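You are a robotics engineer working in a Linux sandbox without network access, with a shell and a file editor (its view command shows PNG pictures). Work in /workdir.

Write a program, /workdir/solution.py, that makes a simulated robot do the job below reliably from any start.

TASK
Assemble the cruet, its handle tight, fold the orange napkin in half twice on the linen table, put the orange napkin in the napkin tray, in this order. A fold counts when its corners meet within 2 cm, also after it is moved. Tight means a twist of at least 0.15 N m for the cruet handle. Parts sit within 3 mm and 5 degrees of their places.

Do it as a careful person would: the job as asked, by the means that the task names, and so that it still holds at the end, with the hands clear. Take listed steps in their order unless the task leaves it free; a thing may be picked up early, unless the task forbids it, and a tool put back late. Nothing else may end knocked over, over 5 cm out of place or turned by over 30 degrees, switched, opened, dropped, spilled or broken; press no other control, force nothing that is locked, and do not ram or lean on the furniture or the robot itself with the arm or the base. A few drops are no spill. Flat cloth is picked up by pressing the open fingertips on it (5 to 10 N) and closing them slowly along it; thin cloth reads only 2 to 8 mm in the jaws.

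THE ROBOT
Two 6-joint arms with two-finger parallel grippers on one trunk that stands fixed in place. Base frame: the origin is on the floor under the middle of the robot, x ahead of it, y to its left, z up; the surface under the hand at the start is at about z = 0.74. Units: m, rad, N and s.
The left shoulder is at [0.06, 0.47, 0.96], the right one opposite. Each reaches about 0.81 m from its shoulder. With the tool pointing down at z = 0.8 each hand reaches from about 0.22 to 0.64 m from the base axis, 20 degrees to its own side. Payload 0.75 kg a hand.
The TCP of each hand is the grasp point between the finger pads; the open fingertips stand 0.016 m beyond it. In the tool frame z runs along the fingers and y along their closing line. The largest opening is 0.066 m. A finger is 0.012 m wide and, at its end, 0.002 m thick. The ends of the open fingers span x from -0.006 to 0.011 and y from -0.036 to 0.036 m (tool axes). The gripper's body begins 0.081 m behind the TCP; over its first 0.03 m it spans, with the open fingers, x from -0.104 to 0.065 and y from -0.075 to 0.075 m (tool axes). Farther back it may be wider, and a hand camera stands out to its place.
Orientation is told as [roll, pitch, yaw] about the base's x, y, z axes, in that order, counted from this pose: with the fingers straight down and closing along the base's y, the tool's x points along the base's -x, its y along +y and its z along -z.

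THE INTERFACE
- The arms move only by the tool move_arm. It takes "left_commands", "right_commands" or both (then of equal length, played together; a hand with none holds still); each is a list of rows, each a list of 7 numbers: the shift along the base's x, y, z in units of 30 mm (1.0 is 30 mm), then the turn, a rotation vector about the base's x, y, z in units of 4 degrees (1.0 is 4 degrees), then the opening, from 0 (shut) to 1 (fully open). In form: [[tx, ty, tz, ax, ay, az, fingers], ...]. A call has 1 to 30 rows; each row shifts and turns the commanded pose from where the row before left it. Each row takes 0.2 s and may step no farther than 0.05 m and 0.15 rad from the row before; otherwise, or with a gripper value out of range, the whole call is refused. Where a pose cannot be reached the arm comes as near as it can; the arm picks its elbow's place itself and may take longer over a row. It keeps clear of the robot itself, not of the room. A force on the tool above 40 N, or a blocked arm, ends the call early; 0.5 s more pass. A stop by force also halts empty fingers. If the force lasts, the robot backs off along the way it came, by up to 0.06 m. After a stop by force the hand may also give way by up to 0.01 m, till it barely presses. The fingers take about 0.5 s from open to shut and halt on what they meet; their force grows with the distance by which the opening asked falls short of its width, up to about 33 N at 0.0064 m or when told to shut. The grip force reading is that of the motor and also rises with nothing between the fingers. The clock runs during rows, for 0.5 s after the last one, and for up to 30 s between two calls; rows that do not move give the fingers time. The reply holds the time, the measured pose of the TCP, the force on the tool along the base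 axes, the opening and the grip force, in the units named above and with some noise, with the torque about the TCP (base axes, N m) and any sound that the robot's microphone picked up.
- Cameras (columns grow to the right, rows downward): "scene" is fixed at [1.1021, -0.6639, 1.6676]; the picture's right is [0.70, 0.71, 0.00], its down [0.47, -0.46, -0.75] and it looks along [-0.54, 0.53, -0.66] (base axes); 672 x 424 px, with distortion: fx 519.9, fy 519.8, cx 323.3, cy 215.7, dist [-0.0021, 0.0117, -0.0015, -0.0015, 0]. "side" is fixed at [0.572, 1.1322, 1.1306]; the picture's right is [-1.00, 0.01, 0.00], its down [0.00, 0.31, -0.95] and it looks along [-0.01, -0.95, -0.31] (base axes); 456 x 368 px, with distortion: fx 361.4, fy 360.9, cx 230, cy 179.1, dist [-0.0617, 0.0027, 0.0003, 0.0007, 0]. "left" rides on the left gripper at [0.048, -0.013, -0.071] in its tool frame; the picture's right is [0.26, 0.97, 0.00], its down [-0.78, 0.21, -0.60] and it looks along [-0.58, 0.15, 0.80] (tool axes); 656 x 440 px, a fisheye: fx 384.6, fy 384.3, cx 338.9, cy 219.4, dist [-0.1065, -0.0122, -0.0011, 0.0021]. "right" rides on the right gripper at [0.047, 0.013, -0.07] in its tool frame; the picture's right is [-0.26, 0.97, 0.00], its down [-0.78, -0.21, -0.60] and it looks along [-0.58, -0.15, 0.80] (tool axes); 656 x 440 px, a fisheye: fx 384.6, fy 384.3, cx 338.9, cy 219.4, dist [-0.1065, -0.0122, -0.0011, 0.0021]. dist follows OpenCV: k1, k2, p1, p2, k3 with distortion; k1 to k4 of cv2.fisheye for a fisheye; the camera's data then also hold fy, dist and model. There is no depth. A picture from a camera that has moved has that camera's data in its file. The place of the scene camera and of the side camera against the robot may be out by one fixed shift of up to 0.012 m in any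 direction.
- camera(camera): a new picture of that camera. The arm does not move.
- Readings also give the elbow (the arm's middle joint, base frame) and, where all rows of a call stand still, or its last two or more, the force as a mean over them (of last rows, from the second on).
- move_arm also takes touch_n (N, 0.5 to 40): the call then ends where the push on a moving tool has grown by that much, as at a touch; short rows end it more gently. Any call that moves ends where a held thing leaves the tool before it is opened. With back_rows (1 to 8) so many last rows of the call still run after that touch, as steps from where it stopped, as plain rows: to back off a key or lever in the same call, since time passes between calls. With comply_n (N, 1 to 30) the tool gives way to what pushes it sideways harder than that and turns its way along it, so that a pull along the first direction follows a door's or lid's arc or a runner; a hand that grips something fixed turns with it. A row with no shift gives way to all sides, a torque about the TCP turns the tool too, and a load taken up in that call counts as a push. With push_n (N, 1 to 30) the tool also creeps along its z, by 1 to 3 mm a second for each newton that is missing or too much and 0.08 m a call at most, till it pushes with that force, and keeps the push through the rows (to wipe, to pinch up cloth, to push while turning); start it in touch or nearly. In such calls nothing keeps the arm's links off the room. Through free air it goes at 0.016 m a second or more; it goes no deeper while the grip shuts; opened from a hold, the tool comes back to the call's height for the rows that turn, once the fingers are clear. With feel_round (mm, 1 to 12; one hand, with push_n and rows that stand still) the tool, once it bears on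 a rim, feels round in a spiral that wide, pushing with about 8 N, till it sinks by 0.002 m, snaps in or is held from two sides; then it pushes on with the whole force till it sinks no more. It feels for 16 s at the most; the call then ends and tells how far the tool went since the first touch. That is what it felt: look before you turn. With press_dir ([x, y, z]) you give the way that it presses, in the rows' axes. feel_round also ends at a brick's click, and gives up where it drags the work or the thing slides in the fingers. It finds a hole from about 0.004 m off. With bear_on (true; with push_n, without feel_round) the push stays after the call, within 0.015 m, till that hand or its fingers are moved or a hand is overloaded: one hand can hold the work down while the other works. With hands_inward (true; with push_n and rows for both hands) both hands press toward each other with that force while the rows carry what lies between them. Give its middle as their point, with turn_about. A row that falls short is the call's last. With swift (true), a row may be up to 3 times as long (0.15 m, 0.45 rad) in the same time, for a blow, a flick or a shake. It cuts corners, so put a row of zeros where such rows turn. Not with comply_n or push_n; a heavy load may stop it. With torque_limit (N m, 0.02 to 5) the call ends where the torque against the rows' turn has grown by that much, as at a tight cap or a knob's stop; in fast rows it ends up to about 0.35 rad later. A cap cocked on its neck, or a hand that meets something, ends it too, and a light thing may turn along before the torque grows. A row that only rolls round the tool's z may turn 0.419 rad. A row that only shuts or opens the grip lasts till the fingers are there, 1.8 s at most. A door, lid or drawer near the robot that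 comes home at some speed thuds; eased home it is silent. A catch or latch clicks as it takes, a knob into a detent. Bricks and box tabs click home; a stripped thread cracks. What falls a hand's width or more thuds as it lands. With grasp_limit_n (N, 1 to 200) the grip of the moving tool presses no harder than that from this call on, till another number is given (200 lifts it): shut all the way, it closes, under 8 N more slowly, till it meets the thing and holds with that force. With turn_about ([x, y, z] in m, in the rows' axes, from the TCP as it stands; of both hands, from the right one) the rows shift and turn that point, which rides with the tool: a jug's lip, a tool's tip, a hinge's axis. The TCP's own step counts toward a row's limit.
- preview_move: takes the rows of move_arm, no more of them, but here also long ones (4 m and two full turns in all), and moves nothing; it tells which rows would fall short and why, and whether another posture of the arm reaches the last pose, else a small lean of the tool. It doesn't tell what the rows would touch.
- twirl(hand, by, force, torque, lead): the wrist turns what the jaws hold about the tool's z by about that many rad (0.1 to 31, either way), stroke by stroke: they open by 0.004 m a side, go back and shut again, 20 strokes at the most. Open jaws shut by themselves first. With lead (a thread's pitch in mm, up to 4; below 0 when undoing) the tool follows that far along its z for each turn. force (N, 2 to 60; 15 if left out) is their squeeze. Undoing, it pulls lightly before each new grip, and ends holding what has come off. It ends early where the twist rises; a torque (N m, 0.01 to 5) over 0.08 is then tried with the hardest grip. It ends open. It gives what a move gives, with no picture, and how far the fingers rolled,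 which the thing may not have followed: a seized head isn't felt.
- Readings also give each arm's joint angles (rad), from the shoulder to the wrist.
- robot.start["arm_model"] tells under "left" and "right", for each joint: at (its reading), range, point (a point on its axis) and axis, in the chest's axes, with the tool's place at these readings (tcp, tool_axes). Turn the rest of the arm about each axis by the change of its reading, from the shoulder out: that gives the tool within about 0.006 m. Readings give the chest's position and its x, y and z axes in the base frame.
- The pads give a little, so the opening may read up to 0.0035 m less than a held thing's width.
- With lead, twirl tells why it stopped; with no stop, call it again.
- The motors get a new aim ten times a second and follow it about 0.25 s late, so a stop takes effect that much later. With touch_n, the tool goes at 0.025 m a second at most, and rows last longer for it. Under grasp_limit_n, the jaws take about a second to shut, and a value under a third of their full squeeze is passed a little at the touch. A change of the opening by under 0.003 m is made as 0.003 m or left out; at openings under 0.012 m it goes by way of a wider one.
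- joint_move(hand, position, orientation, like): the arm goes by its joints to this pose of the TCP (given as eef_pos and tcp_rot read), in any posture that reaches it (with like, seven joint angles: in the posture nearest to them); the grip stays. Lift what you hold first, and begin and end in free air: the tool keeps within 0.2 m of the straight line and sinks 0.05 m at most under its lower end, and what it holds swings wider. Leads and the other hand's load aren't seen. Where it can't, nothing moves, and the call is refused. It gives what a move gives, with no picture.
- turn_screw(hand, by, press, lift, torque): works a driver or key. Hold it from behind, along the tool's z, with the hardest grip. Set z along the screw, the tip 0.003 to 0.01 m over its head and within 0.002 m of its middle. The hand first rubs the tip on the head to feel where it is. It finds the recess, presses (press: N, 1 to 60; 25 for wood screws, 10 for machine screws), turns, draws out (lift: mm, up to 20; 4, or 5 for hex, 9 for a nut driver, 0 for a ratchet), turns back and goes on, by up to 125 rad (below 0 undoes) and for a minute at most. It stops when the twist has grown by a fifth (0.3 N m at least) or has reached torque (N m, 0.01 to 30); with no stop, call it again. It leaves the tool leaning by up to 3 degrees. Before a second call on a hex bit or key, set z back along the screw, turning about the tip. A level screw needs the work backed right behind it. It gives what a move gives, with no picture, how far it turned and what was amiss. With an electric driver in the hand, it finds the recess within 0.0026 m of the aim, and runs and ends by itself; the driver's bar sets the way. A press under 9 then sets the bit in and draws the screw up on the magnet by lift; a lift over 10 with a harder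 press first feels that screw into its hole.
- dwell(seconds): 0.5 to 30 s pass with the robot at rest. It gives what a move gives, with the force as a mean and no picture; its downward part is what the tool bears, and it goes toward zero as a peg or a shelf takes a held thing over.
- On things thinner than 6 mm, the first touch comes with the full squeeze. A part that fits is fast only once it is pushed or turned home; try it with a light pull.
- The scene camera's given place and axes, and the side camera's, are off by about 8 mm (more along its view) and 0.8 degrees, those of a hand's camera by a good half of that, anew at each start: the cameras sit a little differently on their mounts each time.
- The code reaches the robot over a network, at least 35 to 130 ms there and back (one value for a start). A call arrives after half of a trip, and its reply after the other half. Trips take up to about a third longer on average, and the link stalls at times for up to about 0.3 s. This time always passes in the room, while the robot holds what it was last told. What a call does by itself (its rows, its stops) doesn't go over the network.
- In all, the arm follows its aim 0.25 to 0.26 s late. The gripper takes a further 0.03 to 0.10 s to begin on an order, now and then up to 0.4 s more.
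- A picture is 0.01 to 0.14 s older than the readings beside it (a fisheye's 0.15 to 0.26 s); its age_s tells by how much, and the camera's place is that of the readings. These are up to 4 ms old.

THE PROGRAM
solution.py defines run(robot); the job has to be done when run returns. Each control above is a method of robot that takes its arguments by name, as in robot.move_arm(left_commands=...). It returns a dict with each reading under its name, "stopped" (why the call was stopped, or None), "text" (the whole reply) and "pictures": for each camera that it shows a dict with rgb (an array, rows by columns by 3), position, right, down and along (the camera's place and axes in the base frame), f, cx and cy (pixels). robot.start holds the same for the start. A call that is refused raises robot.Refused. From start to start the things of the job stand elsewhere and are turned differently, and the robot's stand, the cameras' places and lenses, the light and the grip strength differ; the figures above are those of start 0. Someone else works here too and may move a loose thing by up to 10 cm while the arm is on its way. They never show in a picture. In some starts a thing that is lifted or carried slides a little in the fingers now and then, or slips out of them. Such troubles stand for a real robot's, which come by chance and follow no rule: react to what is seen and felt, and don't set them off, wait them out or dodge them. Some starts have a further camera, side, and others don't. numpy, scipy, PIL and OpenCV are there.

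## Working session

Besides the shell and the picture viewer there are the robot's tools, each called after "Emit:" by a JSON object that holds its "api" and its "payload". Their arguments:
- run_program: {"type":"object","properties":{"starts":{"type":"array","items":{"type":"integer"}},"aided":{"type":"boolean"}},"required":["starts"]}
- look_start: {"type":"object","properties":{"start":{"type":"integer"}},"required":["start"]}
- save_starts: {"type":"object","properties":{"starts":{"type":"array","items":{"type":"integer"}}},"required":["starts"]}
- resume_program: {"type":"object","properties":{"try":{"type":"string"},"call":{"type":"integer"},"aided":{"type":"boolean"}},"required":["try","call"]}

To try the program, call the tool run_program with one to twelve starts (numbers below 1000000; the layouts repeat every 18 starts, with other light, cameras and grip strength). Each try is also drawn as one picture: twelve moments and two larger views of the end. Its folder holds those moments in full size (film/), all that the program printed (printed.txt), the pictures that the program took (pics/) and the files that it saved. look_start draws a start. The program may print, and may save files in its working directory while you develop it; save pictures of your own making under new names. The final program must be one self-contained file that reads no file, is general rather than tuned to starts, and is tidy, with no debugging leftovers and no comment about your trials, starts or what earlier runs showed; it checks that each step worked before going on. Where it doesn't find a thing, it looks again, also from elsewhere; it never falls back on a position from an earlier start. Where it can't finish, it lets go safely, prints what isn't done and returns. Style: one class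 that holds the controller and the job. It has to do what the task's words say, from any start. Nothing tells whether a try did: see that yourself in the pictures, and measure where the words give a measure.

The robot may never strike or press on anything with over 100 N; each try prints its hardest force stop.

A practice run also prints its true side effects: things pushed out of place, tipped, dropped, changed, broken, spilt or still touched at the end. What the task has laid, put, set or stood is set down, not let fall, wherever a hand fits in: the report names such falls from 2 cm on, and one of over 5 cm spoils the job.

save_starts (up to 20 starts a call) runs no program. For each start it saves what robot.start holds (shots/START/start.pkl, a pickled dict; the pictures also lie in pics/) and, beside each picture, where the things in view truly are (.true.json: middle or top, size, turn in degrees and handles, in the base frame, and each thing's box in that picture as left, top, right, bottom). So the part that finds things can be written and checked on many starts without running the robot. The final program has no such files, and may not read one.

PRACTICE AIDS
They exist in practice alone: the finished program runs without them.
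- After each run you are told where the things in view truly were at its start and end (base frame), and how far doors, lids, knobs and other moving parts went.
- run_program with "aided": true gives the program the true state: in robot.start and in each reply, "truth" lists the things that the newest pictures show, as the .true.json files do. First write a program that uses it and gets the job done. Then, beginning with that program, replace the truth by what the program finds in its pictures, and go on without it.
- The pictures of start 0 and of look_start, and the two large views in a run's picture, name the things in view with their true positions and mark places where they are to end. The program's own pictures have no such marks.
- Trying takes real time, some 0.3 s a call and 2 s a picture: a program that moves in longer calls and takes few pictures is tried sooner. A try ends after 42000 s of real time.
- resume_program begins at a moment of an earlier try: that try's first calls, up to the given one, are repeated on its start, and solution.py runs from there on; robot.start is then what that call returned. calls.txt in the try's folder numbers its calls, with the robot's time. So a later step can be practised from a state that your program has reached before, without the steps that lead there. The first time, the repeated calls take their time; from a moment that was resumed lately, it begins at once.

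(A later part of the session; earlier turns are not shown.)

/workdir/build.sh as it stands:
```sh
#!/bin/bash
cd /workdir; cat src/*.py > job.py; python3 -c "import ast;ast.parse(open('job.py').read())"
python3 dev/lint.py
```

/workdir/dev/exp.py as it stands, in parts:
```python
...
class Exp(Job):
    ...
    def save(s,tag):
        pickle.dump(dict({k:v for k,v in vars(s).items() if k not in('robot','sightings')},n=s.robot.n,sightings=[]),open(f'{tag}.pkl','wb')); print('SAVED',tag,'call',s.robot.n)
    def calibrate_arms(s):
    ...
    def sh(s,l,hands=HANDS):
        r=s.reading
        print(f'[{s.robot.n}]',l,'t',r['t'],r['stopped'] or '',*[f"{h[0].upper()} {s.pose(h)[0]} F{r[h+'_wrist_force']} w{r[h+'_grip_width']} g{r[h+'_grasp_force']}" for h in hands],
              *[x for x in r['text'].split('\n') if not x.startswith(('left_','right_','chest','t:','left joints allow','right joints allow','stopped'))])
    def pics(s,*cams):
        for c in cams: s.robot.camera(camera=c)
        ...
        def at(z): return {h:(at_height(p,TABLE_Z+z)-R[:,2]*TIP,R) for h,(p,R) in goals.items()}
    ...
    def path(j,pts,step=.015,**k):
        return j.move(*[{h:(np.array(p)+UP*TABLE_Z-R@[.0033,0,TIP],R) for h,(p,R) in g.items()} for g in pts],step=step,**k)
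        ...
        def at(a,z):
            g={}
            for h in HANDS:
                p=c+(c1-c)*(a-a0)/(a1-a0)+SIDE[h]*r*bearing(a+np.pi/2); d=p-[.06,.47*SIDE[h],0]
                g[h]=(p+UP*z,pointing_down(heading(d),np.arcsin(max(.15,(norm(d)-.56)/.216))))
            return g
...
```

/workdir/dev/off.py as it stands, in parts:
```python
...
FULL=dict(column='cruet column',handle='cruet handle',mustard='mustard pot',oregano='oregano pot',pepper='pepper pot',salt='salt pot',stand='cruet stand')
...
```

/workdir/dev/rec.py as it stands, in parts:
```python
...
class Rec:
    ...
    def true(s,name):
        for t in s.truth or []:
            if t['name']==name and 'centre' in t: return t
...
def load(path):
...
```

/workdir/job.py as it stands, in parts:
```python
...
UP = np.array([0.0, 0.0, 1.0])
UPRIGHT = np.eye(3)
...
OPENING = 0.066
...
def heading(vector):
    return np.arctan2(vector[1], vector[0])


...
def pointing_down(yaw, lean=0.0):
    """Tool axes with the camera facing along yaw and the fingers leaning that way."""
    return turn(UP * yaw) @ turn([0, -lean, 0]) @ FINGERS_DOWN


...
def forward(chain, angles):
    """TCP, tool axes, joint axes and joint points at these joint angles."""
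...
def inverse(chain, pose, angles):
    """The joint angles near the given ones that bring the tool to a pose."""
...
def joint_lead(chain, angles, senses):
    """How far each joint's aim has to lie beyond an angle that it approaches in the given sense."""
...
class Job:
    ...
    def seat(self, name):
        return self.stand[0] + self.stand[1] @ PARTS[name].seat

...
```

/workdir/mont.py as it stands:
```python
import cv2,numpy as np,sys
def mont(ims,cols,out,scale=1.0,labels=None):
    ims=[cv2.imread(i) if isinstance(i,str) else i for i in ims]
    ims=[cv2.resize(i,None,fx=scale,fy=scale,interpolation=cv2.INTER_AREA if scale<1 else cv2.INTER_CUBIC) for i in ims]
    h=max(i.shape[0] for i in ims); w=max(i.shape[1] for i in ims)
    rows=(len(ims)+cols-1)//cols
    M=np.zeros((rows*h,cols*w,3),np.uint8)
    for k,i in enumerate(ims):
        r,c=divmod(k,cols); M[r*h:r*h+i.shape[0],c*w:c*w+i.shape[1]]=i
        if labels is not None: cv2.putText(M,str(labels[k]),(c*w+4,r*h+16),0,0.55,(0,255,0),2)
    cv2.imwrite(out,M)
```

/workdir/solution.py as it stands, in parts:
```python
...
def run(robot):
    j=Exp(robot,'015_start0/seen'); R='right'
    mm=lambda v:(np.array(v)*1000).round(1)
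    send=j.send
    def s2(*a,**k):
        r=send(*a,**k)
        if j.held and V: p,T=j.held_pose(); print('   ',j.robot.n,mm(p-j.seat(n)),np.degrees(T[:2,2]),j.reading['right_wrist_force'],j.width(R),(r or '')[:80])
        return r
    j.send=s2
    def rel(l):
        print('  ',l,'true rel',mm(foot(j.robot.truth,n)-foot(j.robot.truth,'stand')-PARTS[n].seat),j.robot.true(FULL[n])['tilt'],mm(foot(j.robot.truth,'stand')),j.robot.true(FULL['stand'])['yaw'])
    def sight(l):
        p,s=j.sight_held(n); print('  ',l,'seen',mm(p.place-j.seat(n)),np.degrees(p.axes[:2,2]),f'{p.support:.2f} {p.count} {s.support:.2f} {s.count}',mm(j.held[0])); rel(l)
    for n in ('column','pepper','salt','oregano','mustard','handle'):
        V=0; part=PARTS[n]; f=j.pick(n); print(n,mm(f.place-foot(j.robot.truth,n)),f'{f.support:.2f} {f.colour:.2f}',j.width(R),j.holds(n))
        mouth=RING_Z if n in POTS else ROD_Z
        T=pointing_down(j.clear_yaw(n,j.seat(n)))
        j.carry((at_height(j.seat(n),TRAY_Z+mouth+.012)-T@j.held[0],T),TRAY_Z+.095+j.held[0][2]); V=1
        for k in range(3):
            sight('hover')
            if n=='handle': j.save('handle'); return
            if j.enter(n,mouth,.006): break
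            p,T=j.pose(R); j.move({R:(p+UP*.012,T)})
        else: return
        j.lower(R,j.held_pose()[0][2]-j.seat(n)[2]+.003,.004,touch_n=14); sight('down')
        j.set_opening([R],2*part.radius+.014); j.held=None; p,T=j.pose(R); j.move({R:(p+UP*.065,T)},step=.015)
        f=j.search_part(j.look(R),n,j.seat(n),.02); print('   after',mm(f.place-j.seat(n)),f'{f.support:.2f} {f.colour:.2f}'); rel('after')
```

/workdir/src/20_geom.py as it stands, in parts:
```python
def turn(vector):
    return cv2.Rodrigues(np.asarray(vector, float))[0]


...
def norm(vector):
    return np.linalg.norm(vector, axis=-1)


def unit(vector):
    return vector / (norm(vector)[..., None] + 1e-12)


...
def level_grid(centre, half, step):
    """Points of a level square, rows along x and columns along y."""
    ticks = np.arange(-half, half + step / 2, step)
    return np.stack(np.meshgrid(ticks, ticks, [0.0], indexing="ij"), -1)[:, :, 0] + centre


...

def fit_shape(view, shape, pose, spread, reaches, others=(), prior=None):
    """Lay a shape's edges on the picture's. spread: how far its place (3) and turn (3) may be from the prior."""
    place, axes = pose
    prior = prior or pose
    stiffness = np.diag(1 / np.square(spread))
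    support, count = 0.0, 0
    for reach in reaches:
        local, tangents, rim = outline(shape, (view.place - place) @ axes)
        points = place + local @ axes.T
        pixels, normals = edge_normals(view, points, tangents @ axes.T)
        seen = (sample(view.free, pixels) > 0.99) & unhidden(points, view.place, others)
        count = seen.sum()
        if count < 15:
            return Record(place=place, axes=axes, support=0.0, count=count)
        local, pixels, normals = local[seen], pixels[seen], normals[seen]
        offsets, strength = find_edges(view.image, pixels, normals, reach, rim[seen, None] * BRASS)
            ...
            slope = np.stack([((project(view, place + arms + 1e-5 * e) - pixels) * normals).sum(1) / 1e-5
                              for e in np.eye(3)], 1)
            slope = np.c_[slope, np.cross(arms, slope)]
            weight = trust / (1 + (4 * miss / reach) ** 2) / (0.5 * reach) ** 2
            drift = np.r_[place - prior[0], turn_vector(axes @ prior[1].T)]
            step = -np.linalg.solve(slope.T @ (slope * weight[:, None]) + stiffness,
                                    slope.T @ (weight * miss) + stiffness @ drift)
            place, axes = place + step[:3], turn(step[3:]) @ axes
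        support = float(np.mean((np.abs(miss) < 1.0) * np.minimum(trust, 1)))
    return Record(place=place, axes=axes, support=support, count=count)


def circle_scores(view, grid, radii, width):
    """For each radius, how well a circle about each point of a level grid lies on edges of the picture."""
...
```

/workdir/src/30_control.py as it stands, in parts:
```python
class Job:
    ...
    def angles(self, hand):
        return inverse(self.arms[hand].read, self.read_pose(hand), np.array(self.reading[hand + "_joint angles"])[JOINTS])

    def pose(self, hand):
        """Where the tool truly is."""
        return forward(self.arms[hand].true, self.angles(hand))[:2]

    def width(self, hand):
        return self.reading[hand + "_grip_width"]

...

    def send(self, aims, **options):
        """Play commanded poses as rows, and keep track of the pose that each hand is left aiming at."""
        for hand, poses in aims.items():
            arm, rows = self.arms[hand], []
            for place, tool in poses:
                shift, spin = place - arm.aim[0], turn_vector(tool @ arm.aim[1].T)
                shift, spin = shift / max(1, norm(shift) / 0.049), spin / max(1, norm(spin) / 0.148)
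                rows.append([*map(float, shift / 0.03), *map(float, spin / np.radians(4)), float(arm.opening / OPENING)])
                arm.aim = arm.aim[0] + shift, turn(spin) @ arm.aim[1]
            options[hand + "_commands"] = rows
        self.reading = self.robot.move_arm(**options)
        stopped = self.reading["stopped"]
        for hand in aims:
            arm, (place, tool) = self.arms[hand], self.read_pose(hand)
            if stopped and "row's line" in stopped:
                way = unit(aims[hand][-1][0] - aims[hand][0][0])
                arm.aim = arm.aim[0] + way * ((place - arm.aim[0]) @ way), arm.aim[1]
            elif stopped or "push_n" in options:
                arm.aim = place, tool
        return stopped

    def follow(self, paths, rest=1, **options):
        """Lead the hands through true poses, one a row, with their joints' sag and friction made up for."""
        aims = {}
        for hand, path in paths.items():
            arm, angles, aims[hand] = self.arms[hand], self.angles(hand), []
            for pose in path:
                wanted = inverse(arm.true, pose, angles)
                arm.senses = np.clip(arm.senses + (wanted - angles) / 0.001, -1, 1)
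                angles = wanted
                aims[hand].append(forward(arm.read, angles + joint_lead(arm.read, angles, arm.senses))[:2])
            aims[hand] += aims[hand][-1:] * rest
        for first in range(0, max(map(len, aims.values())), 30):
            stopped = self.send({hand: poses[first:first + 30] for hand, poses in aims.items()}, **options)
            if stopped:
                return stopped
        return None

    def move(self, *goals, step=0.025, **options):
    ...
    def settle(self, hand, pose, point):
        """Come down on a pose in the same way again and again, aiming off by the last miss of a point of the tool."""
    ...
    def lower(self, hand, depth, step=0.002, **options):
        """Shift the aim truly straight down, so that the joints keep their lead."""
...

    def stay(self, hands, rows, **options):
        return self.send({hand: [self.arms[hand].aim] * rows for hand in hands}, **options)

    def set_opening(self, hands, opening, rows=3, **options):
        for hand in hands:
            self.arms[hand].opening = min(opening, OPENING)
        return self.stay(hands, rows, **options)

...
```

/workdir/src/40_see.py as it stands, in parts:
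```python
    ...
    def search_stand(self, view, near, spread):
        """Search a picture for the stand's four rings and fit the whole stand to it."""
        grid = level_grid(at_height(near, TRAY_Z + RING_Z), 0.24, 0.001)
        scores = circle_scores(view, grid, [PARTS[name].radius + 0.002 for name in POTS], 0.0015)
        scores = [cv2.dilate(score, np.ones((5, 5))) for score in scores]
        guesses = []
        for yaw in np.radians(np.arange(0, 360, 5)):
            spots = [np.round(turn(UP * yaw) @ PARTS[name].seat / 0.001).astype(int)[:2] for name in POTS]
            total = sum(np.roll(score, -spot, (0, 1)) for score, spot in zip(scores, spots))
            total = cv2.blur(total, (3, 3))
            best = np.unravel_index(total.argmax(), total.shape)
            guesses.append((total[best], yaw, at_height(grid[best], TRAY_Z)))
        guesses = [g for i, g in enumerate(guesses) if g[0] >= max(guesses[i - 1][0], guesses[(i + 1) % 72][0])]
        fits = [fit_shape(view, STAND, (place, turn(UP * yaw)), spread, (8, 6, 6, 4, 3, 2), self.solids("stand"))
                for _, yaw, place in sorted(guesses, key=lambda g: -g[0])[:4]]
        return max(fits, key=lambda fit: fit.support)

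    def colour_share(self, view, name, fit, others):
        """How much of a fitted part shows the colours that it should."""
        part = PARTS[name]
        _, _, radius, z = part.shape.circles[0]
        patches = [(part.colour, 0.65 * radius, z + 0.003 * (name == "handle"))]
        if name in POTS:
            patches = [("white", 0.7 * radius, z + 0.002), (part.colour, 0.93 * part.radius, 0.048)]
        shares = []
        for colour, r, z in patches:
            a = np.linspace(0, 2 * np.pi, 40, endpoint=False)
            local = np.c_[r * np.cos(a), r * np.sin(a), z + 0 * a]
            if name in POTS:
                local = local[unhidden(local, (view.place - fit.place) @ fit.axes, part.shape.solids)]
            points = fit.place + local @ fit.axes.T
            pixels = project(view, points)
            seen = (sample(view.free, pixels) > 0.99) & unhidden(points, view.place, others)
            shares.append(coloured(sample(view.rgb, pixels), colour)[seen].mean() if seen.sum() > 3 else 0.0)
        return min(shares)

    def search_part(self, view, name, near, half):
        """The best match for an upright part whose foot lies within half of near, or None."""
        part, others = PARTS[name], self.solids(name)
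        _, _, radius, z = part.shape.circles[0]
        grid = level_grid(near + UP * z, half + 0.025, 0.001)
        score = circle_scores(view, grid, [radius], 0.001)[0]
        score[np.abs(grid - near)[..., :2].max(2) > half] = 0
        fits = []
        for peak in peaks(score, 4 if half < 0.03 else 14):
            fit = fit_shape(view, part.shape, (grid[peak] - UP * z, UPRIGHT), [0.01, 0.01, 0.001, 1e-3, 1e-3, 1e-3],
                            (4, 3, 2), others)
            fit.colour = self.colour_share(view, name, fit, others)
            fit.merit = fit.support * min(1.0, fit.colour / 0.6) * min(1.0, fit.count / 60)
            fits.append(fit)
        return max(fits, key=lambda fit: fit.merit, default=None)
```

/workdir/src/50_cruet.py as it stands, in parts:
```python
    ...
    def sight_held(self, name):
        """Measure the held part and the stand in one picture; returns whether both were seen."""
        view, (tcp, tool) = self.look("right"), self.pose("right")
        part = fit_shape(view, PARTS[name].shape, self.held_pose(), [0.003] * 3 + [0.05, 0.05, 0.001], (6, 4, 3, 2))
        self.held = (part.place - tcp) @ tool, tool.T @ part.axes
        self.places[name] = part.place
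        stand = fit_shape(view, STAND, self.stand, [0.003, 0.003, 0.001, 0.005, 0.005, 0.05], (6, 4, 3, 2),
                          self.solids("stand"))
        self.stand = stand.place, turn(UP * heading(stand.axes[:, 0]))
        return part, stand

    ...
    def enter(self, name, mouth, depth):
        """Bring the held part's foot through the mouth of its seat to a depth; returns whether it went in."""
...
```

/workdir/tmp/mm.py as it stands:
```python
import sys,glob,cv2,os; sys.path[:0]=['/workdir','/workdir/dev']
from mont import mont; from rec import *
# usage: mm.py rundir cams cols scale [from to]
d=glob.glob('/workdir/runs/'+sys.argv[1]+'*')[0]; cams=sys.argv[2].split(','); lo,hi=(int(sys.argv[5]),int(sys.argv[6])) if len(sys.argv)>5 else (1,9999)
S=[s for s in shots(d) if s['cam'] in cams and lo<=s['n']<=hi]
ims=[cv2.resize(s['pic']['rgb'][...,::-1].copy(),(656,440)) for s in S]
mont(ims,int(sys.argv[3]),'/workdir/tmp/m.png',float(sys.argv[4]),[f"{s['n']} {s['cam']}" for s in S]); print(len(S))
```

```bash
cd /workdir && cat > tmp/patch.py <<'E'
import re
def sub(p,a,b,n=1):
    p='/workdir/src/'+p; s=open(p).read(); assert s.count(a)>=1,(p,a); open(p,'w').write(s.replace(a,b))
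sub('20_geom.py','''def fit_shape(view, shape, pose, spread, reaches, others=(), prior=None):
    """Lay a shape's edges on the picture's. spread: how far its place (3) and turn (3) may be from the prior."""''',
'''def fit_shape(view, shape, pose, spread, slack, others=(), prior=None):
    """Lay a shape's edges on the picture's, which lie within slack (m) of them.

    spread: how far its place (3) and turn (3) may be from the prior."""''')
sub('20_geom.py','''    for reach in reaches:
''','''    scale = view.focal[0] / norm(place + axes @ shape.circles[0, [0, 1, 3]] - view.place)
    for reach in np.round(np.geomspace(max(4.0, slack * scale), max(2.0, 0.0005 * scale), 5)):
''')
sub('20_geom.py','(np.abs(miss) < 1.0)','(np.abs(miss) < max(1.0, 0.0003 * scale))')
sub('40_see.py','(8, 6, 6, 4, 3, 2)','0.004')
sub('40_see.py','''        _, _, radius, z = part.shape.circles[0]
        grid = level_grid(near + UP * z, half + 0.025, 0.001)
        score = circle_scores(view, grid, [radius], 0.001)[0]
''','''        grid = level_grid(near, half + 0.025, 0.001)
        score = sum(weight * circle_scores(view, grid + UP * z, [radius], 0.0008)[0]
                    for weight, (_, _, radius, z) in zip((1, 0.5), part.shape.circles[[0, 2]]))
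''')
sub('40_see.py','''(grid[peak] - UP * z, UPRIGHT), [0.01, 0.01, 0.001, 1e-3, 1e-3, 1e-3],
                            (4, 3, 2), others)''','''(grid[peak], UPRIGHT), [0.01, 0.01] + [0.001] * 4, 0.0025, others)''')
sub('50_cruet.py','(6, 4, 3, 2)','0.003')
sub('30_control.py','''                way = unit(aims[hand][-1][0] - aims[hand][0][0])
                arm.aim = arm.aim[0] + way * ((place - arm.aim[0]) @ way), arm.aim[1]
''','''                row = int(stopped.split("row ")[1].split()[0])
                start, end = passed[hand][row - 1:row + 1]
                way = unit(end[0] - start[0]) * (norm(end[0] - start[0]) > 1e-6)
                arm.aim = end[0] + way * ((place - end[0]) @ way), end[1]
''')
sub('30_control.py','''        for hand, poses in aims.items():
            arm, rows = self.arms[hand], []
''','''        passed = {hand: [self.arms[hand].aim] for hand in aims}
        for hand, poses in aims.items():
            arm, rows = self.arms[hand], []
''')
sub('30_control.py','''                arm.aim = arm.aim[0] + shift, turn(spin) @ arm.aim[1]
''','''                arm.aim = arm.aim[0] + shift, turn(spin) @ arm.aim[1]
                passed[hand].append(arm.aim)
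''')
E
python3 tmp/patch.py; cat > dev/ed.py <<'E'
def sub(p,a,b):
    p='/workdir/src/'+p; s=open(p).read(); assert s.count(a)>=1,(p,a); open(p,'w').write(s.replace(a,b))
def between(p,a,b,new):
    p='/workdir/src/'+p; s=open(p).read(); i=s.index(a); k=s.index(b,i+1) if b else len(s); open(p,'w').write(s[:i]+new+s[k:])
E
./build.sh
sed -i "s/if k not in('robot','sightings')}/if k not in('robot','sightings') and not callable(v)}/" dev/exp.py
python3 - <<'E'
s=open('/workdir/solution.py').read()
s=s.replace("if n=='handle': j.save('handle'); return","""if n=='handle':
                j.save('handle'); j.enter(n,mouth,.004); sight('on'); j.save('on')
                for k in range(3):
                    j.reading=j.robot.twirl(hand=R,by=12.,force=20.,torque=.25,lead=1.); j.sh('twirl',[R]); j.pics(R); rel('tw'); print(j.robot.true(FULL[n]))
                return""")
open('/workdir/solution.py','w').write(s)
E
```

```text
(no output)
```

Emit:
{"api": "resume_program", "payload": {"try": "015_start0", "call": 27, "aided": true}}

```text
start 0: the program ran to its end; ended at 359 s after 98 calls; force stops 0; side effects: cr salt is still touched; picture: runs/018_start0/film.png
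truly, at the start (base frame, m): salt pot middle [0.355, -0.272, 0.775], turned -90.0 degrees; pepper pot middle [0.355, -0.342, 0.775], turned -90.0 degrees; oregano pot middle [0.433, -0.45, 0.775], turned -90.0 degrees; mustard pot middle [0.352, -0.418, 0.775], turned -90.0 degrees; cruet column middle [0.5, -0.45, 0.771], turned -90.0 degrees; cruet handle middle [0.55, -0.42, 0.764], turned -90.0 degrees; orange napkin middle [0.452, 0.001, 0.741], its own corners [[0.273, 0.178, 0.741], [0.278, -0.178, 0.741], [0.629, -0.172, 0.741], [0.625, 0.174, 0.741]], 98% lying open; linen table top [0.545, -0.02, 0.74], turned -90.0 degrees; napkin tray top [0.445, 0.32, 0.745], turned -90.0 degrees; cruet tray middle [0.445, -0.36, 0.746], turned -90.0 degrees; cruet stand middle [0.489, -0.324, 0.783], turned -90.0 degrees; napkin tray middle [0.445, 0.32, 0.755], turned -90.0 degrees
truly, at the end (base frame, m): salt pot middle [0.523, -0.363, 0.787], turned -145.0 degrees; pepper pot middle [0.523, -0.296, 0.787], turned -115.0 degrees; oregano pot middle [0.457, -0.296, 0.787], turned -109.0 degrees; mustard pot middle [0.457, -0.362, 0.787], turned -65.0 degrees; cruet column middle [0.49, -0.329, 0.783], turned -91.0 degrees; cruet handle middle [0.49, -0.329, 0.834], turned 71.0 degrees; orange napkin middle [0.452, 0.001, 0.741], its own corners [[0.273, 0.178, 0.741], [0.278, -0.178, 0.741], [0.629, -0.172, 0.741], [0.625, 0.174, 0.741]], 98% lying open; linen table top [0.545, -0.02, 0.74], turned -90.0 degrees; napkin tray top [0.445, 0.32, 0.745], turned -90.0 degrees; cruet stand middle [0.49, -0.329, 0.783], turned -90.0 degrees; cruet tray middle [0.445, -0.36, 0.746], turned -90.0 degrees; napkin tray middle [0.445, 0.32, 0.755], turned -90.0 degrees
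```

```bash
cd /workdir && grep -v '^    [0-9]' runs/018*/out.txt | grep -v '   down' | cut -c1-420; tail -22 runs/018*/out.txt | grep '^    [0-9]'
```

```text
column [-0.7  0.4  0.8] 0.93 1.00 0.0186 True
   hover seen [-1.9  0.6 77.5] [ 0.2  0.7] 0.91 73 0.86 735 [-3.8 -0.1 42.4]
   hover true rel [-3.0  0.0 78.0] 1 [ 489.0 -324.0  744.0] -90.0
   after [-0.1  0.4 -0.1] 0.88 1.00
   after true rel [ 0.0  1.0  0.0] 0 [ 488.0 -324.0  744.0] -90.0
pepper [-1.0 -0.1  0.4] 0.60 0.88 0.0405 True
   hover seen [-1.5  1.7 22.0] [-1.0  0.3] 0.77 105 0.75 489 [-1.5 -0.4 37.5]
   hover true rel [-2.3  1.7 21.0] 0 [ 488.0 -324.0  744.0] -90.0
   after [-0.4  0.1 -0.2] 0.71 0.88
   after true rel [-0.3  0.7  0.0] 0 [ 488.0 -324.0  744.0] -90.0
salt [-2.0  0.6  0.4] 0.85 0.88 0.0306 True
   hover seen [-2.7  0.4 23.5] [ 0.4  2.1] 0.72 80 0.81 394 [-2.9 -1.4 37.1]
   hover true rel [-2.3  2.3 22.0] 0 [ 488.0 -324.0  744.0] -90.0
   after [-0.3  0.5  0.8] 0.87 1.00
   after true rel [-0.3  1.3  0.0] 0 [ 489.0 -323.0  744.0] -90.0
oregano [-0.7  1.0  1.1] 0.68 0.80 0.0355 True
   hover seen [-1.8  1.8 22.4] [-0.4  0.6] 0.79 92 0.77 313 [-1.6 -0.1 36.9]
   hover true rel [-1.7  0.7 21.0] 0 [ 489.0 -323.0  744.0] -90.0
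   after [-0.3  0.4  1.3] 0.73 0.52
   after true rel [-0.7 -0.3  0.0] 0 [ 489.0 -323.0  744.0] -90.0
mustard [-1.7 -1.1  0.5] 0.74 1.00 0.0466 True
   hover seen [-3.2  1.1 20.4] [-0.7  0.2] 0.83 123 0.65 209 [-1.9 -0.3 37.9]
   hover true rel [-2.7  1.3 19.0] 0 [ 489.0 -323.0  744.0] -90.0
   after [-0.4  0.7  1.1] 0.87 0.88
   after true rel [ 0.3  0.3  0.0] 0 [ 489.0 -323.0  744.0] -90.0
handle [-2.2  1.0  0.5] 0.68 0.82 0.023 True
   hover seen [-0.9 -0.0 20.3] [ 0.4  0.7] 0.80 69 0.70 270 [-1.9 -0.4 24.5]
   hover true rel [-2.0  0.0 20.0] 0 [ 489.0 -323.0  744.0] -90.0
SAVED handle call 112
   on seen [-0.1  0.7  8.6] [ 0.3 -0.7] 0.78 69 0.75 239 [-1.9 -0.1 24.3]
   on true rel [-1.0  0.0  8.0] 1 [ 489.0 -323.0  744.0] -90.0
SAVED on call 119
[120] twirl t 239.2  R [ 0.5 -0.3  0.8] F[-1.4, 0.2, 2.5] w0.0658 g0.0 fingers rolled: 4.276 strokes: 5
   tw true rel [ 0.0  0.0  3.0] 0 [ 488.0 -324.0  744.0] -90.0
{'name': 'cruet handle', 'centre': [0.488, -0.324, 0.834], 'size': [0.026, 0.026, 0.041], 'yaw': 72.0, 'tilt': 0, 'foot_top_z': [0.814, 0.855]}
[122] twirl t 291.5 the force on the tool changed by as much as was asked; the commanded pose is now the measured one R [ 0.5 -0.3  0.8] F[-2.0, 0.0, 2.1] w0.0656 g0.1 fingers rolled: 0.035 strokes: 2
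   tw true rel [ 0.0  0.0  3.0] 0 [ 488.0 -325.0  744.0] -90.0
{'name': 'cruet handle', 'centre': [0.488, -0.325, 0.834], 'size': [0.026, 0.026, 0.041], 'yaw': 72.0, 'tilt': 0, 'foot_top_z': [0.814, 0.855]}
[124] twirl t 358.5  R [ 0.5 -0.3  0.8] F[-1.4, -0.3, 1.0] w0.0659 g0.1 fingers rolled: 0.052 strokes: 3
   tw true rel [ 0.0  0.0  3.0] 0 [ 490.0 -329.0  744.0] -90.0
{'name': 'cruet handle', 'centre': [0.49, -0.329, 0.834], 'size': [0.026, 0.026, 0.041], 'yaw': 71.0, 'tilt': 0, 'foot_top_z': [0.814, 0.855]}
    113 [-1.9  0.1 10.8] [ 0.4 -0.1] [0.4, -1.8, 2.0] 0.023 
    114 [-1.5  0.2 12.9] [ 0.4  0.0] [1.5, 0.5, 3.3] 0.023 
    115 [-1.8 -0.2 11.5] [ 0.5  0.1] [-2.9, -1.1, 1.1] 0.023 
    116 [-0.7  1.1 13.7] [ 0.3  0.1] [0.5, -0.5, 2.2] 0.023 
    117 [-0.2  0.1 13.1] [ 0.4 -0.1] [-0.6, -0.4, 1.8] 0.023 
    118 [ 0.2  0.5  8.5] [ 0.4 -0.1] [2.3, -0.2, 3.2] 0.023 
```

```bash
cd /workdir && python3 - <<'E'
import sys; sys.path[:0]=['/workdir/dev','/workdir']
from rec import *
for n,k,r in load(18):
    if r.get('n',0)>=118 and n!='camera': print(n,[l for l in r['text'].split('\n') if not l.startswith(('left','chest'))],[x for x in r if not x.startswith(('left','right'))])
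    if r.get('n',0)>=118 and n=='camera': print([t for t in r['truth'] if t['name'] in('cruet handle','cruet column','cruet stand')])
E
ls runs/018*; tail -8 runs/018*/calls.txt; python3 tmp/mm.py 018 right 2 1 119 999
```

```text
move_arm ['t: 170.8', 'right_eef_pos: [0.4869, -0.3228, 0.8441]', 'right_tcp_rot: [0.045, -0.014, 0.21]', 'right_wrist_force: [2.3, -0.2, 3.2]', 'right_wrist_torque: [-0.07, 0.14, -0.05]', 'right_grip_width: 0.023', 'right_grasp_force: 33.0', 'right_joint angles: [0.312, 0.478, 0.0, 1.637, 0.052, 1.009, 0.073]', 'right_elbow: [0.242, -0.4111, 1.1989]', "right joints allow a turn about the tool's z of: [2.967, -3.142]"] ['stopped', 'text', 't', 'chest position', 'chest axes', 'truth', 'pictures', 'n']
[{'name': 'cruet column', 'centre': [0.489, -0.322, 0.783], 'size': [0.021, 0.021, 0.055], 'yaw': -91.0, 'tilt': 0, 'foot_top_z': [0.756, 0.811]}, {'name': 'cruet handle', 'centre': [0.488, -0.323, 0.84], 'size': [0.026, 0.026, 0.041], 'yaw': -45.0, 'tilt': 1, 'foot_top_z': [0.819, 0.861]}, {'name': 'cruet stand', 'centre': [0.489, -0.323, 0.783], 'size': [0.154, 0.154, 0.078], 'yaw': -90.0, 'tilt': 0, 'foot_top_z': [0.744, 0.822]}]
twirl ['t: 239.2', 'right_eef_pos: [0.488, -0.3225, 0.8296]', 'right_tcp_rot: [-0.066, -0.004, -2.796]', 'right_wrist_force: [-1.4, 0.2, 2.5]', 'right_mean force: [-1.52, 0.05, 2.37]', 'right_wrist_torque: [-0.03, -0.13, 0.09]', 'right_grip_width: 0.0658', 'right_grasp_force: 0.0', 'right_joint angles: [0.302, 0.522, 0.0, 1.618, 0.077, 1.011, 3.058]', 'right_elbow: [0.252, -0.4101, 1.19]', 'fingers rolled: 4.276', 'strokes: 5'] ['stopped', 'text', 't', 'chest position', 'chest axes', 'fingers rolled', 'strokes', 'truth', 'pictures', 'n']
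[{'name': 'cruet column', 'centre': [0.488, -0.323, 0.783], 'size': [0.021, 0.021, 0.055], 'yaw': -91.0, 'tilt': 0, 'foot_top_z': [0.756, 0.811]}, {'name': 'cruet handle', 'centre': [0.488, -0.324, 0.834], 'size': [0.026, 0.026, 0.041], 'yaw': 72.0, 'tilt': 0, 'foot_top_z': [0.814, 0.855]}, {'name': 'cruet stand', 'centre': [0.488, -0.324, 0.783], 'size': [0.154, 0.154, 0.078], 'yaw': -90.0, 'tilt': 0, 'foot_top_z': [0.744, 0.822]}]
twirl ['t: 291.5', 'right_eef_pos: [0.4924, -0.3263, 0.8349]', 'right_tcp_rot: [-0.087, -0.016, -2.829]', 'right_wrist_force: [-2.0, 0.0, 2.1]', 'right_wrist_torque: [-0.02, -0.12, -0.07]', 'right_grip_width: 0.0656', 'right_grasp_force: 0.1', 'right_joint angles: [0.283, 0.527, 0.0, 1.588, 0.101, 1.045, 3.061]', 'right_elbow: [0.2539, -0.414, 1.189]', 'stopped: the force on the tool changed by as much as was asked; the commanded pose is now the measured one', 'fingers rolled: 0.035', 'strokes: 2'] ['stopped', 'text', 't', 'chest position', 'chest axes', 'fingers rolled', 'strokes', 'truth', 'pictures', 'n']
[{'name': 'cruet column', 'centre': [0.488, -0.324, 0.783], 'size': [0.021, 0.021, 0.055], 'yaw': -91.0, 'tilt': 0, 'foot_top_z': [0.756, 0.811]}, {'name': 'cruet handle', 'centre': [0.488, -0.325, 0.834], 'size': [0.026, 0.026, 0.041], 'yaw': 72.0, 'tilt': 0, 'foot_top_z': [0.814, 0.855]}, {'name': 'cruet stand', 'centre': [0.488, -0.325, 0.783], 'size': [0.154, 0.154, 0.078], 'yaw': -90.0, 'tilt': 0, 'foot_top_z': [0.744, 0.822]}]
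twirl ['t: 358.5', 'right_eef_pos: [0.4958, -0.3258, 0.8338]', 'right_tcp_rot: [-0.131, -0.023, -2.869]', 'right_wrist_force: [-1.4, -0.3, 1.0]', 'right_mean force: [1.06, 0.31, 2.13]', 'right_wrist_torque: [0.09, -0.14, 0.0]', 'right_grip_width: 0.0659', 'right_grasp_force: 0.1', 'right_joint angles: [0.264, 0.541, 0.0, 1.571, 0.15, 1.058, 3.058]', 'right_elbow: [0.2581, -0.4161, 1.1861]', 'fingers rolled: 0.052', 'strokes: 3'] ['stopped', 'text', 't', 'chest position', 'chest axes', 'fingers rolled', 'strokes', 'truth', 'pictures', 'n']
[{'name': 'cruet column', 'centre': [0.49, -0.329, 0.783], 'size': [0.021, 0.021, 0.055], 'yaw': -91.0, 'tilt': 0, 'foot_top_z': [0.756, 0.811]}, {'name': 'cruet handle', 'centre': [0.49, -0.329, 0.834], 'size': [0.026, 0.026, 0.041], 'yaw': 71.0, 'tilt': 0, 'foot_top_z': [0.814, 0.855]}, {'name': 'cruet stand', 'centre': [0.49, -0.329, 0.783], 'size': [0.154, 0.154, 0.078], 'yaw': -90.0, 'tilt': 0, 'foot_top_z': [0.744, 0.822]}]
calls.txt
film
film.png
handle.pkl
log.pkl
on.pkl
out.txt
pics
printed.txt
solution.py
118 170.8 s move_arm
119 170.9 s camera
120 239.2 s twirl
121 239.3 s camera
122 291.5 s twirl
123 291.6 s camera
124 358.5 s twirl
125 358.6 s camera
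4
```

View /workdir/tmp/m.png

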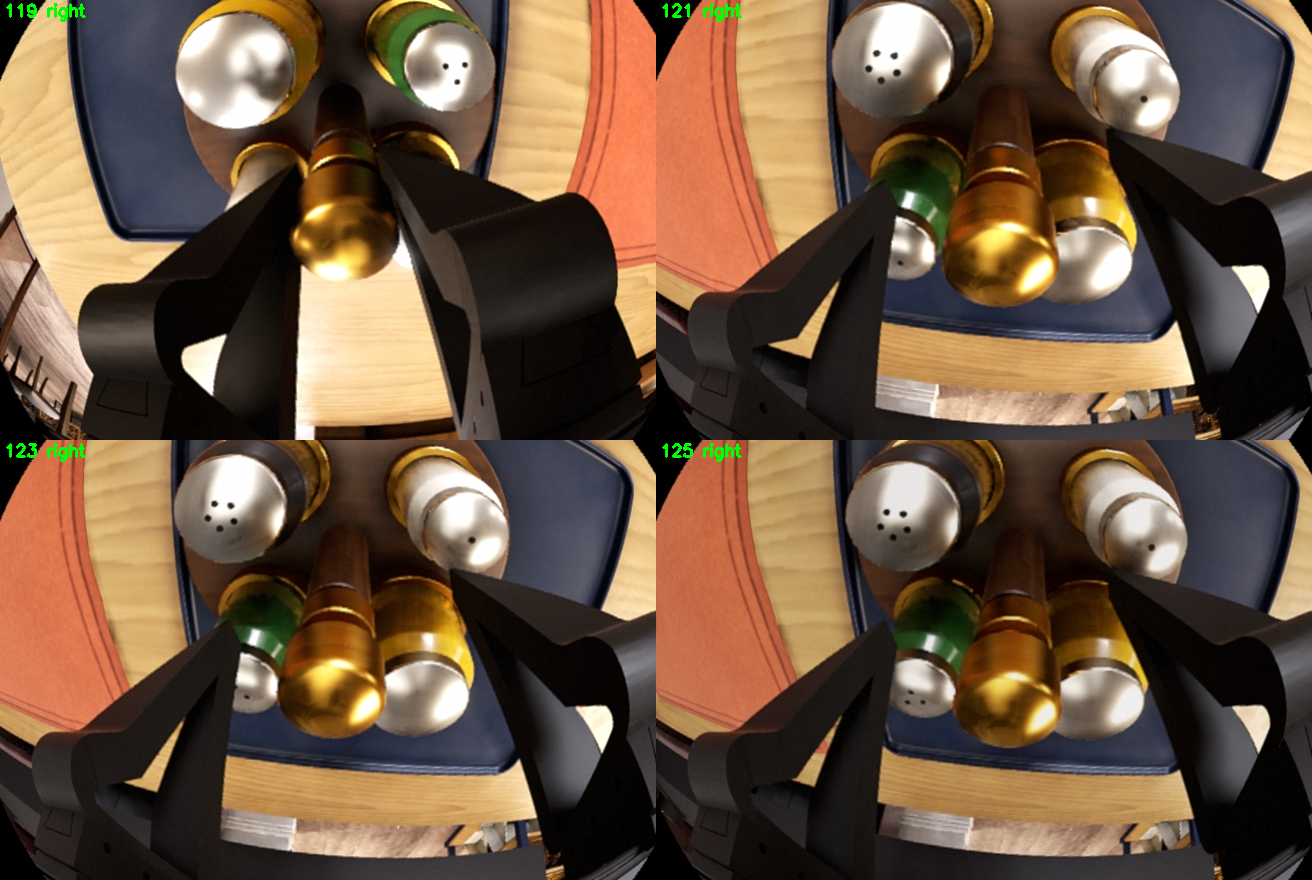

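View /workdir/runs/018_start0/film.png

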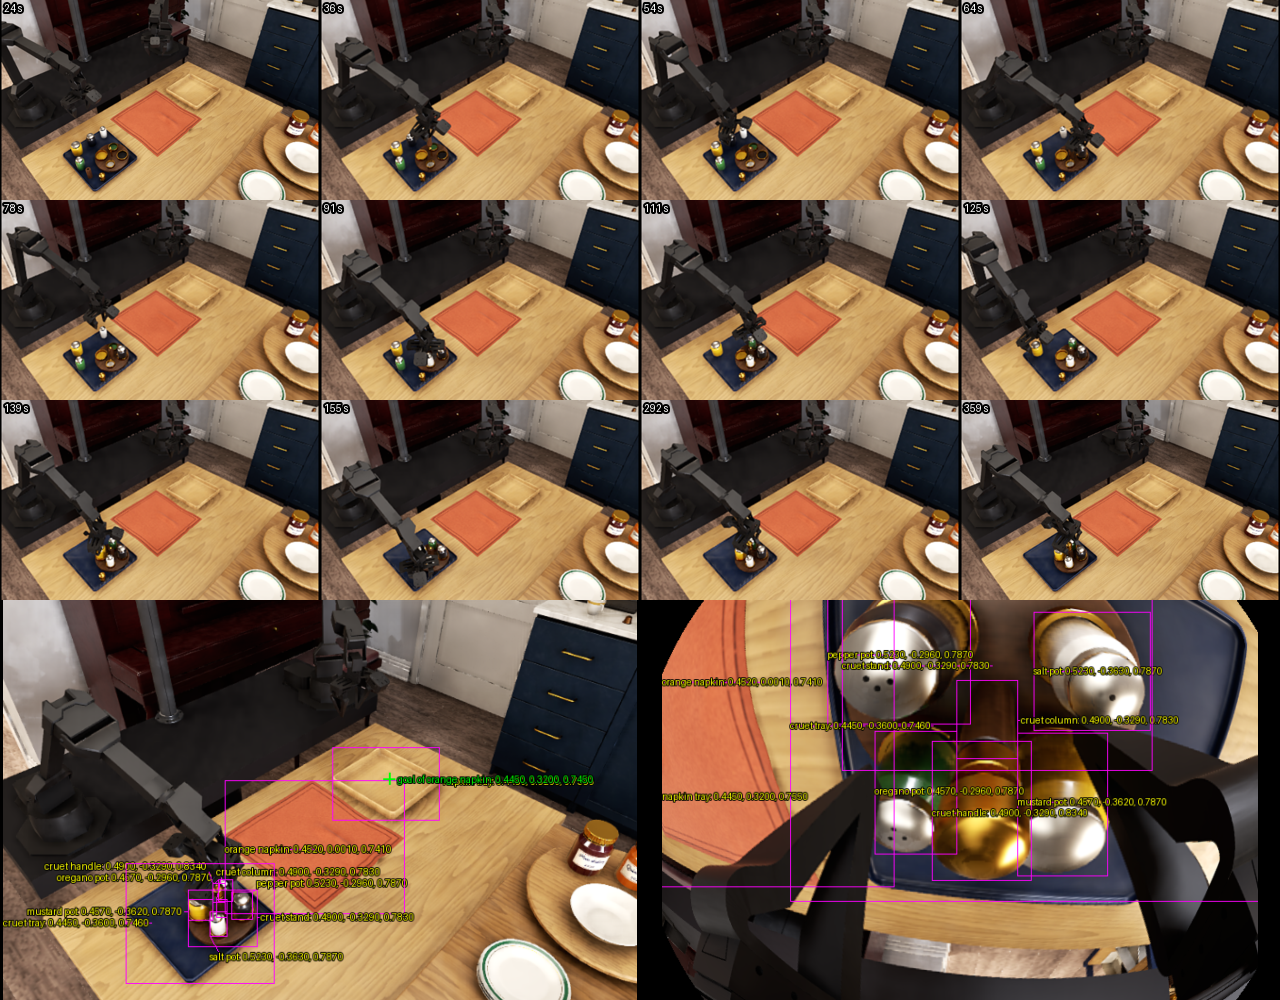

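```bash
cd /workdir
cat > solution.py <<'E'
import sys; sys.path[:0]=['/workdir/dev']
from exp import *
from off import FULL,foot
def run(robot):
    j=Exp(robot,'018_start0/on'); R='right'; n='handle'; arm=j.arms[R]
    mm=lambda v:(np.array(v)*1000).round(1)
    def st(l,pic=True):
        if pic: j.pics('scene')
        h,s=j.robot.true(FULL[n]),j.robot.true(FULL['stand']); q=j.angles(R); r=j.reading
        print(j.robot.n,l,mm(j.pose(R)[0]-j.seat(n)),f"q5 {q[5]:.3f} lag {1e3*(inverse(arm.read,arm.aim,q)[5]-q[5]):.0f}",r['right_wrist_force'],r['right_wrist_torque'][2],j.width(R),'|',h['foot_top_z'][0],h['yaw'],h['tilt'],s['centre'][:2],s['yaw'],(r['stopped'] or '')[:150],[k for k in r if 'mean' in k or 'sound' in k][2:])
    def roll(by,step=.4,drop=0,**k):
        c=int(abs(by)/step)+1; z=arm.aim[1][:,2]
        rows=[[0,0,-drop/c/.03,*(z*by/c/np.radians(4)),arm.opening/OPENING]]*c
        j.reading=j.robot.move_arm(right_commands=rows,**k); arm.aim=arm.aim[0]-UP*drop,turn(z*by)@arm.aim[1]
    st('start')
    for k in range(3): j.lower(R,.002); st('lower')
    j.set_opening([R],.036); st('open')
    for k in range(7):
        roll(-2.4-j.angles(R)[5]); 
        if k==0:
            j.settle(R,(j.seat(n)+UP*(.003+.029),pointing_down(heading(j.pose(R)[1][:,0])+np.pi)),np.zeros(3)); j.save('ready')
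        j.set_opening([R],0); st('grip')
        for i in range(4):
            roll(1.18,.3,.0002); st('  turn')
            if abs(j.robot.true(FULL['stand'])['yaw']+90)>10: j.pics(R); return
        j.set_opening([R],.036)
E
```

```text
(no output)
```

Emit:
{"api": "resume_program", "payload": {"try": "018_start0", "call": 119, "aided": true}}

```text
start 0: the program ran to its end; ended at 238 s after 67 calls; force stops 0; side effects: cr handle is still touched; picture: runs/019_start0/film.png
truly, at the start (base frame, m): salt pot middle [0.355, -0.272, 0.775], turned -90.0 degrees; pepper pot middle [0.355, -0.342, 0.775], turned -90.0 degrees; oregano pot middle [0.433, -0.45, 0.775], turned -90.0 degrees; mustard pot middle [0.352, -0.418, 0.775], turned -90.0 degrees; cruet column middle [0.5, -0.45, 0.771], turned -90.0 degrees; cruet handle middle [0.55, -0.42, 0.764], turned -90.0 degrees; orange napkin middle [0.452, 0.001, 0.741], its own corners [[0.273, 0.178, 0.741], [0.278, -0.178, 0.741], [0.629, -0.172, 0.741], [0.625, 0.174, 0.741]], 98% lying open; linen table top [0.545, -0.02, 0.74], turned -90.0 degrees; napkin tray top [0.445, 0.32, 0.745], turned -90.0 degrees; cruet tray middle [0.445, -0.36, 0.746], turned -90.0 degrees; cruet stand middle [0.489, -0.324, 0.783], turned -90.0 degrees; napkin tray middle [0.445, 0.32, 0.755], turned -90.0 degrees
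truly, at the end (base frame, m): salt pot middle [0.473, -0.366, 0.787], turned 151.0 degrees; pepper pot middle [0.53, -0.33, 0.787], turned -174.0 degrees; oregano pot middle [0.495, -0.274, 0.787], turned -168.0 degrees; mustard pot middle [0.438, -0.309, 0.787], turned -124.0 degrees; cruet column middle [0.484, -0.32, 0.783], turned -150.0 degrees; cruet handle middle [0.484, -0.32, 0.831], turned -109.0 degrees; orange napkin middle [0.452, 0.001, 0.741], its own corners [[0.273, 0.178, 0.741], [0.278, -0.178, 0.741], [0.629, -0.172, 0.741], [0.625, 0.174, 0.741]], 98% lying open; linen table top [0.545, -0.02, 0.74], turned -90.0 degrees; napkin tray top [0.445, 0.32, 0.745], turned -90.0 degrees; cruet stand middle [0.484, -0.32, 0.783], turned -149.0 degrees; cruet tray middle [0.446, -0.359, 0.746], turned -90.0 degrees; napkin tray middle [0.445, 0.32, 0.755], turned -90.0 degrees
```

```bash
cd /workdir && cat runs/019*/out.txt | cut -c1-300
```

```text
120 start [-1.9  0.1 32.8] q5 0.075 lag -10 [2.3, -0.2, 3.2] -0.05 0.023 | 0.819 -45.0 1 [0.489, -0.323] -90.0  []
122 lower [-2.4 -0.1 30.4] q5 0.073 lag -9 [-1.9, -1.3, 3.0] -0.1 0.023 | 0.817 -45.0 1 [0.489, -0.323] -90.0  []
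124 lower [-2.4 -0.1 28.0] q5 0.074 lag -9 [3.3, 0.3, 3.1] -0.06 0.023 | 0.814 -45.0 1 [0.489, -0.323] -89.0  []
126 lower [-2.8  0.2 27.3] q5 0.072 lag -8 [0.7, 0.2, 4.5] -0.13 0.023 | 0.814 -45.0 0 [0.488, -0.323] -89.0  []
128 open [-3.9  0.5 26.3] q5 0.068 lag -4 [-3.3, -0.8, 3.1] -0.07 0.036 | 0.814 -45.0 0 [0.488, -0.323] -89.0  []
SAVED ready call 133
135 grip [-0.6  0.0 31.2] q5 -2.369 lag -13 [-2.4, -0.8, 3.4] -0.07 0.0246 | 0.814 -45.0 0 [0.487, -0.323] -89.0  []
137   turn [-1.4 -0.4 31.0] q5 -1.206 lag 5 [-2.0, -1.3, 4.1] 0.19 0.0246 | 0.814 -112.0 0 [0.488, -0.323] -89.0  []
139   turn [-2.1  0.6 30.7] q5 -0.030 lag 7 [-1.0, -1.7, 5.4] 0.18 0.0246 | 0.813 -180.0 0 [0.488, -0.322] -89.0  []
141   turn [-1.6  1.9 30.5] q5 1.150 lag 7 [5.4, 1.7, 6.7] 0.17 0.0246 | 0.813 113.0 0 [0.488, -0.322] -89.0  []
143   turn [-0.4  2.0 30.3] q5 2.334 lag 3 [-1.5, -0.7, 4.7] 0.09 0.0246 | 0.813 45.0 0 [0.488, -0.322] -89.0  []
147 grip [-1.5  0.5 26.3] q5 -2.382 lag -20 [1.7, 1.0, 0.7] -0.1 0.023 | 0.813 45.0 0 [0.488, -0.323] -89.0  []
149   turn [-1.8  1.3 26.2] q5 -1.228 lag 6 [-7.5, -2.5, 0.2] 0.16 0.023 | 0.813 -21.0 0 [0.487, -0.323] -89.0  []
151   turn [-2.4  1.3 25.9] q5 -0.046 lag 3 [-4.5, -1.9, 0.6] 0.15 0.023 | 0.813 -89.0 0 [0.486, -0.322] -90.0  []
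153   turn [-1.9  1.0 26.1] q5 1.128 lag 9 [0.2, -1.1, 3.6] 0.13 0.023 | 0.813 -157.0 0 [0.487, -0.322] -90.0  []
155   turn [-1.7  1.5 25.4] q5 2.311 lag 6 [3.1, 0.4, 1.0] 0.1 0.0229 | 0.812 135.0 0 [0.487, -0.321] -90.0  []
159 grip [-2.1  0.8 25.1] q5 -2.383 lag -20 [2.3, 0.1, 2.3] -0.1 0.0227 | 0.812 135.0 0 [0.487, -0.323] -90.0  []
161   turn [-2.7  1.3 25.1] q5 -1.226 lag 3 [-5.5, -0.9, 0.3] 0.14 0.0227 | 0.812 69.0 0 [0.486, -0.322] -91.0  []
163   turn [-3.3  1.5 24.7] q5 -0.046 lag 3 [-2.6, -1.2, 1.0] 0.17 0.0227 | 0.812 1.0 0 [0.486, -0.322] -91.0  []
165   turn [-2.2  2.0 24.5] q5 1.128 lag 8 [4.4, -0.4, 1.2] 0.11 0.0227 | 0.812 -67.0 0 [0.487, -0.322] -91.0  []
167   turn [-1.7  2.1 24.1] q5 2.312 lag 4 [4.1, 1.2, 3.4] 0.1 0.0227 | 0.812 -134.0 0 [0.487, -0.322] -91.0  []
171 grip [-2.2  0.6 24.1] q5 -2.389 lag -21 [-1.6, -1.3, 2.1] -0.12 0.0227 | 0.812 -134.0 0 [0.487, -0.323] -91.0  []
173   turn [-2.7  0.6 23.8] q5 -1.229 lag -1 [-4.7, -2.2, 1.8] 0.12 0.0227 | 0.811 159.0 0 [0.486, -0.322] -91.0  []
175   turn [-2.8  1.0 23.7] q5 -0.050 lag -1 [-5.3, -2.9, 3.6] 0.22 0.0227 | 0.811 91.0 0 [0.487, -0.322] -91.0  []
177   turn [-2.0  1.4 23.4] q5 1.126 lag 4 [3.9, 0.7, 3.3] 0.08 0.0227 | 0.811 23.0 0 [0.487, -0.322] -91.0  []
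179   turn [-1.7  1.3 22.9] q5 2.300 lag 10 [5.0, 0.0, 4.7] 0.36 0.0226 | 0.811 -44.0 0 [0.487, -0.322] -91.0  []
183 grip [-3.0  0.4 21.7] q5 -2.381 lag -19 [-1.6, -0.3, 0.0] -0.12 0.0222 | 0.811 -44.0 0 [0.487, -0.323] -91.0  []
185   turn [-5.3  3.8 21.5] q5 -1.222 lag 2 [-7.2, -0.5, 0.7] 0.37 0.0221 | 0.811 -109.0 0 [0.484, -0.32] -149.0  []
```

```bash
cd /workdir
cat > tmp/patch.py <<'E'
import sys; sys.path[:0]=['/workdir/dev']
from ed import *
sub('30_control.py','''    def stay(self''','''    def roll(self, hand, angle, step, **options):
        """Turn the wrist alone, clockwise as the tool sees it."""
        place, tool = self.arms[hand].aim
        turns = np.linspace(0, angle, int(abs(angle) / step) + 2)[1:]
        return self.send({hand: [(place, tool @ turn(UP * a)) for a in turns]}, **options)

    def relax(self, hand):
        """Take the lead for friction out of the aim, so that the arm stays put when shaken."""
        arm, angles = self.arms[hand], self.angles(hand)
        arm.senses = np.zeros(6)
        self.send({hand: [forward(arm.read, angles + joint_lead(arm.read, angles, arm.senses))[:2]]})

    def stay(self''')
sub('30_control.py','''        for first in range(0, max(map(len, aims.values())), 30):
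            stopped = self.send({hand: poses[first:first + 30] for hand, poses in aims.items()}, **options)
            if stopped:
                return stopped
        return None
''','''        return self.send(aims, **options)
''')
sub('30_control.py','''    def send(self, aims, **options):
        """Play commanded poses as rows, and keep track of the pose that each hand is left aiming at."""
''','''    def send(self, aims, **options):
        """Play commanded poses, one a row, in as many calls as it takes; returns why it stopped early, if it did."""
        for first in range(0, max(map(len, aims.values())), 30):
            stopped = self.play({hand: poses[first:first + 30] for hand, poses in aims.items()}, **options)
            if stopped:
                return stopped
        return None

    def play(self, aims, **options):
        """One call of move_arm, keeping track of the pose that each hand is left aiming at."""
''')
E
python3 tmp/patch.py; ./build.sh
cat > solution.py <<'E'
import sys; sys.path[:0]=['/workdir/dev']
from exp import *
from off import FULL,foot
def run(robot):
    j=Exp(robot,'019_start0/ready'); R='right'; n='handle'; arm=j.arms[R]
    mm=lambda v:(np.array(v)*1000).round(1)
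    def st(l,pic=True):
        if pic: j.pics('scene')
        h,s=j.robot.true(FULL[n]),j.robot.true(FULL['stand']); q=j.angles(R); r=j.reading
        print(j.robot.n,l,mm(j.pose(R)[0]-j.seat(n)),f"q5 {q[5]:.3f} lag {1e3*(inverse(arm.read,arm.aim,q)[5]-q[5]):.0f}",r['right_wrist_force'],r['right_wrist_torque'][2],j.width(R),'|',h['foot_top_z'][0],h['yaw'],h['tilt'],s['centre'][:2],s['yaw'],(r['stopped'] or '')[:250],[k for k in r if 'mean' in k or 'sound' in k][2:])
    st('s'); j.relax(R); st('relax')
    for k in range(7):
        j.set_opening([R],0); st('grip')
        s=j.roll(R,4.2,.14 if k<3 else .07,torque_limit=.12); st('turn')
        if s: break
        j.set_opening([R],.036); j.roll(R,-4.2,.145)
    j.save('snug')
    for k in range(4): j.reading=j.robot.dwell(seconds=1.); st('dwell',0)
    for k in range(4): j.stay([R],4); st('stay',0)
    j.lower(R,.006); st('press')
    for k in range(10): j.roll(R,.04,.02); st('inc')
    j.set_opening([R],.036); st('open')
E
```

```text
(no output)
```

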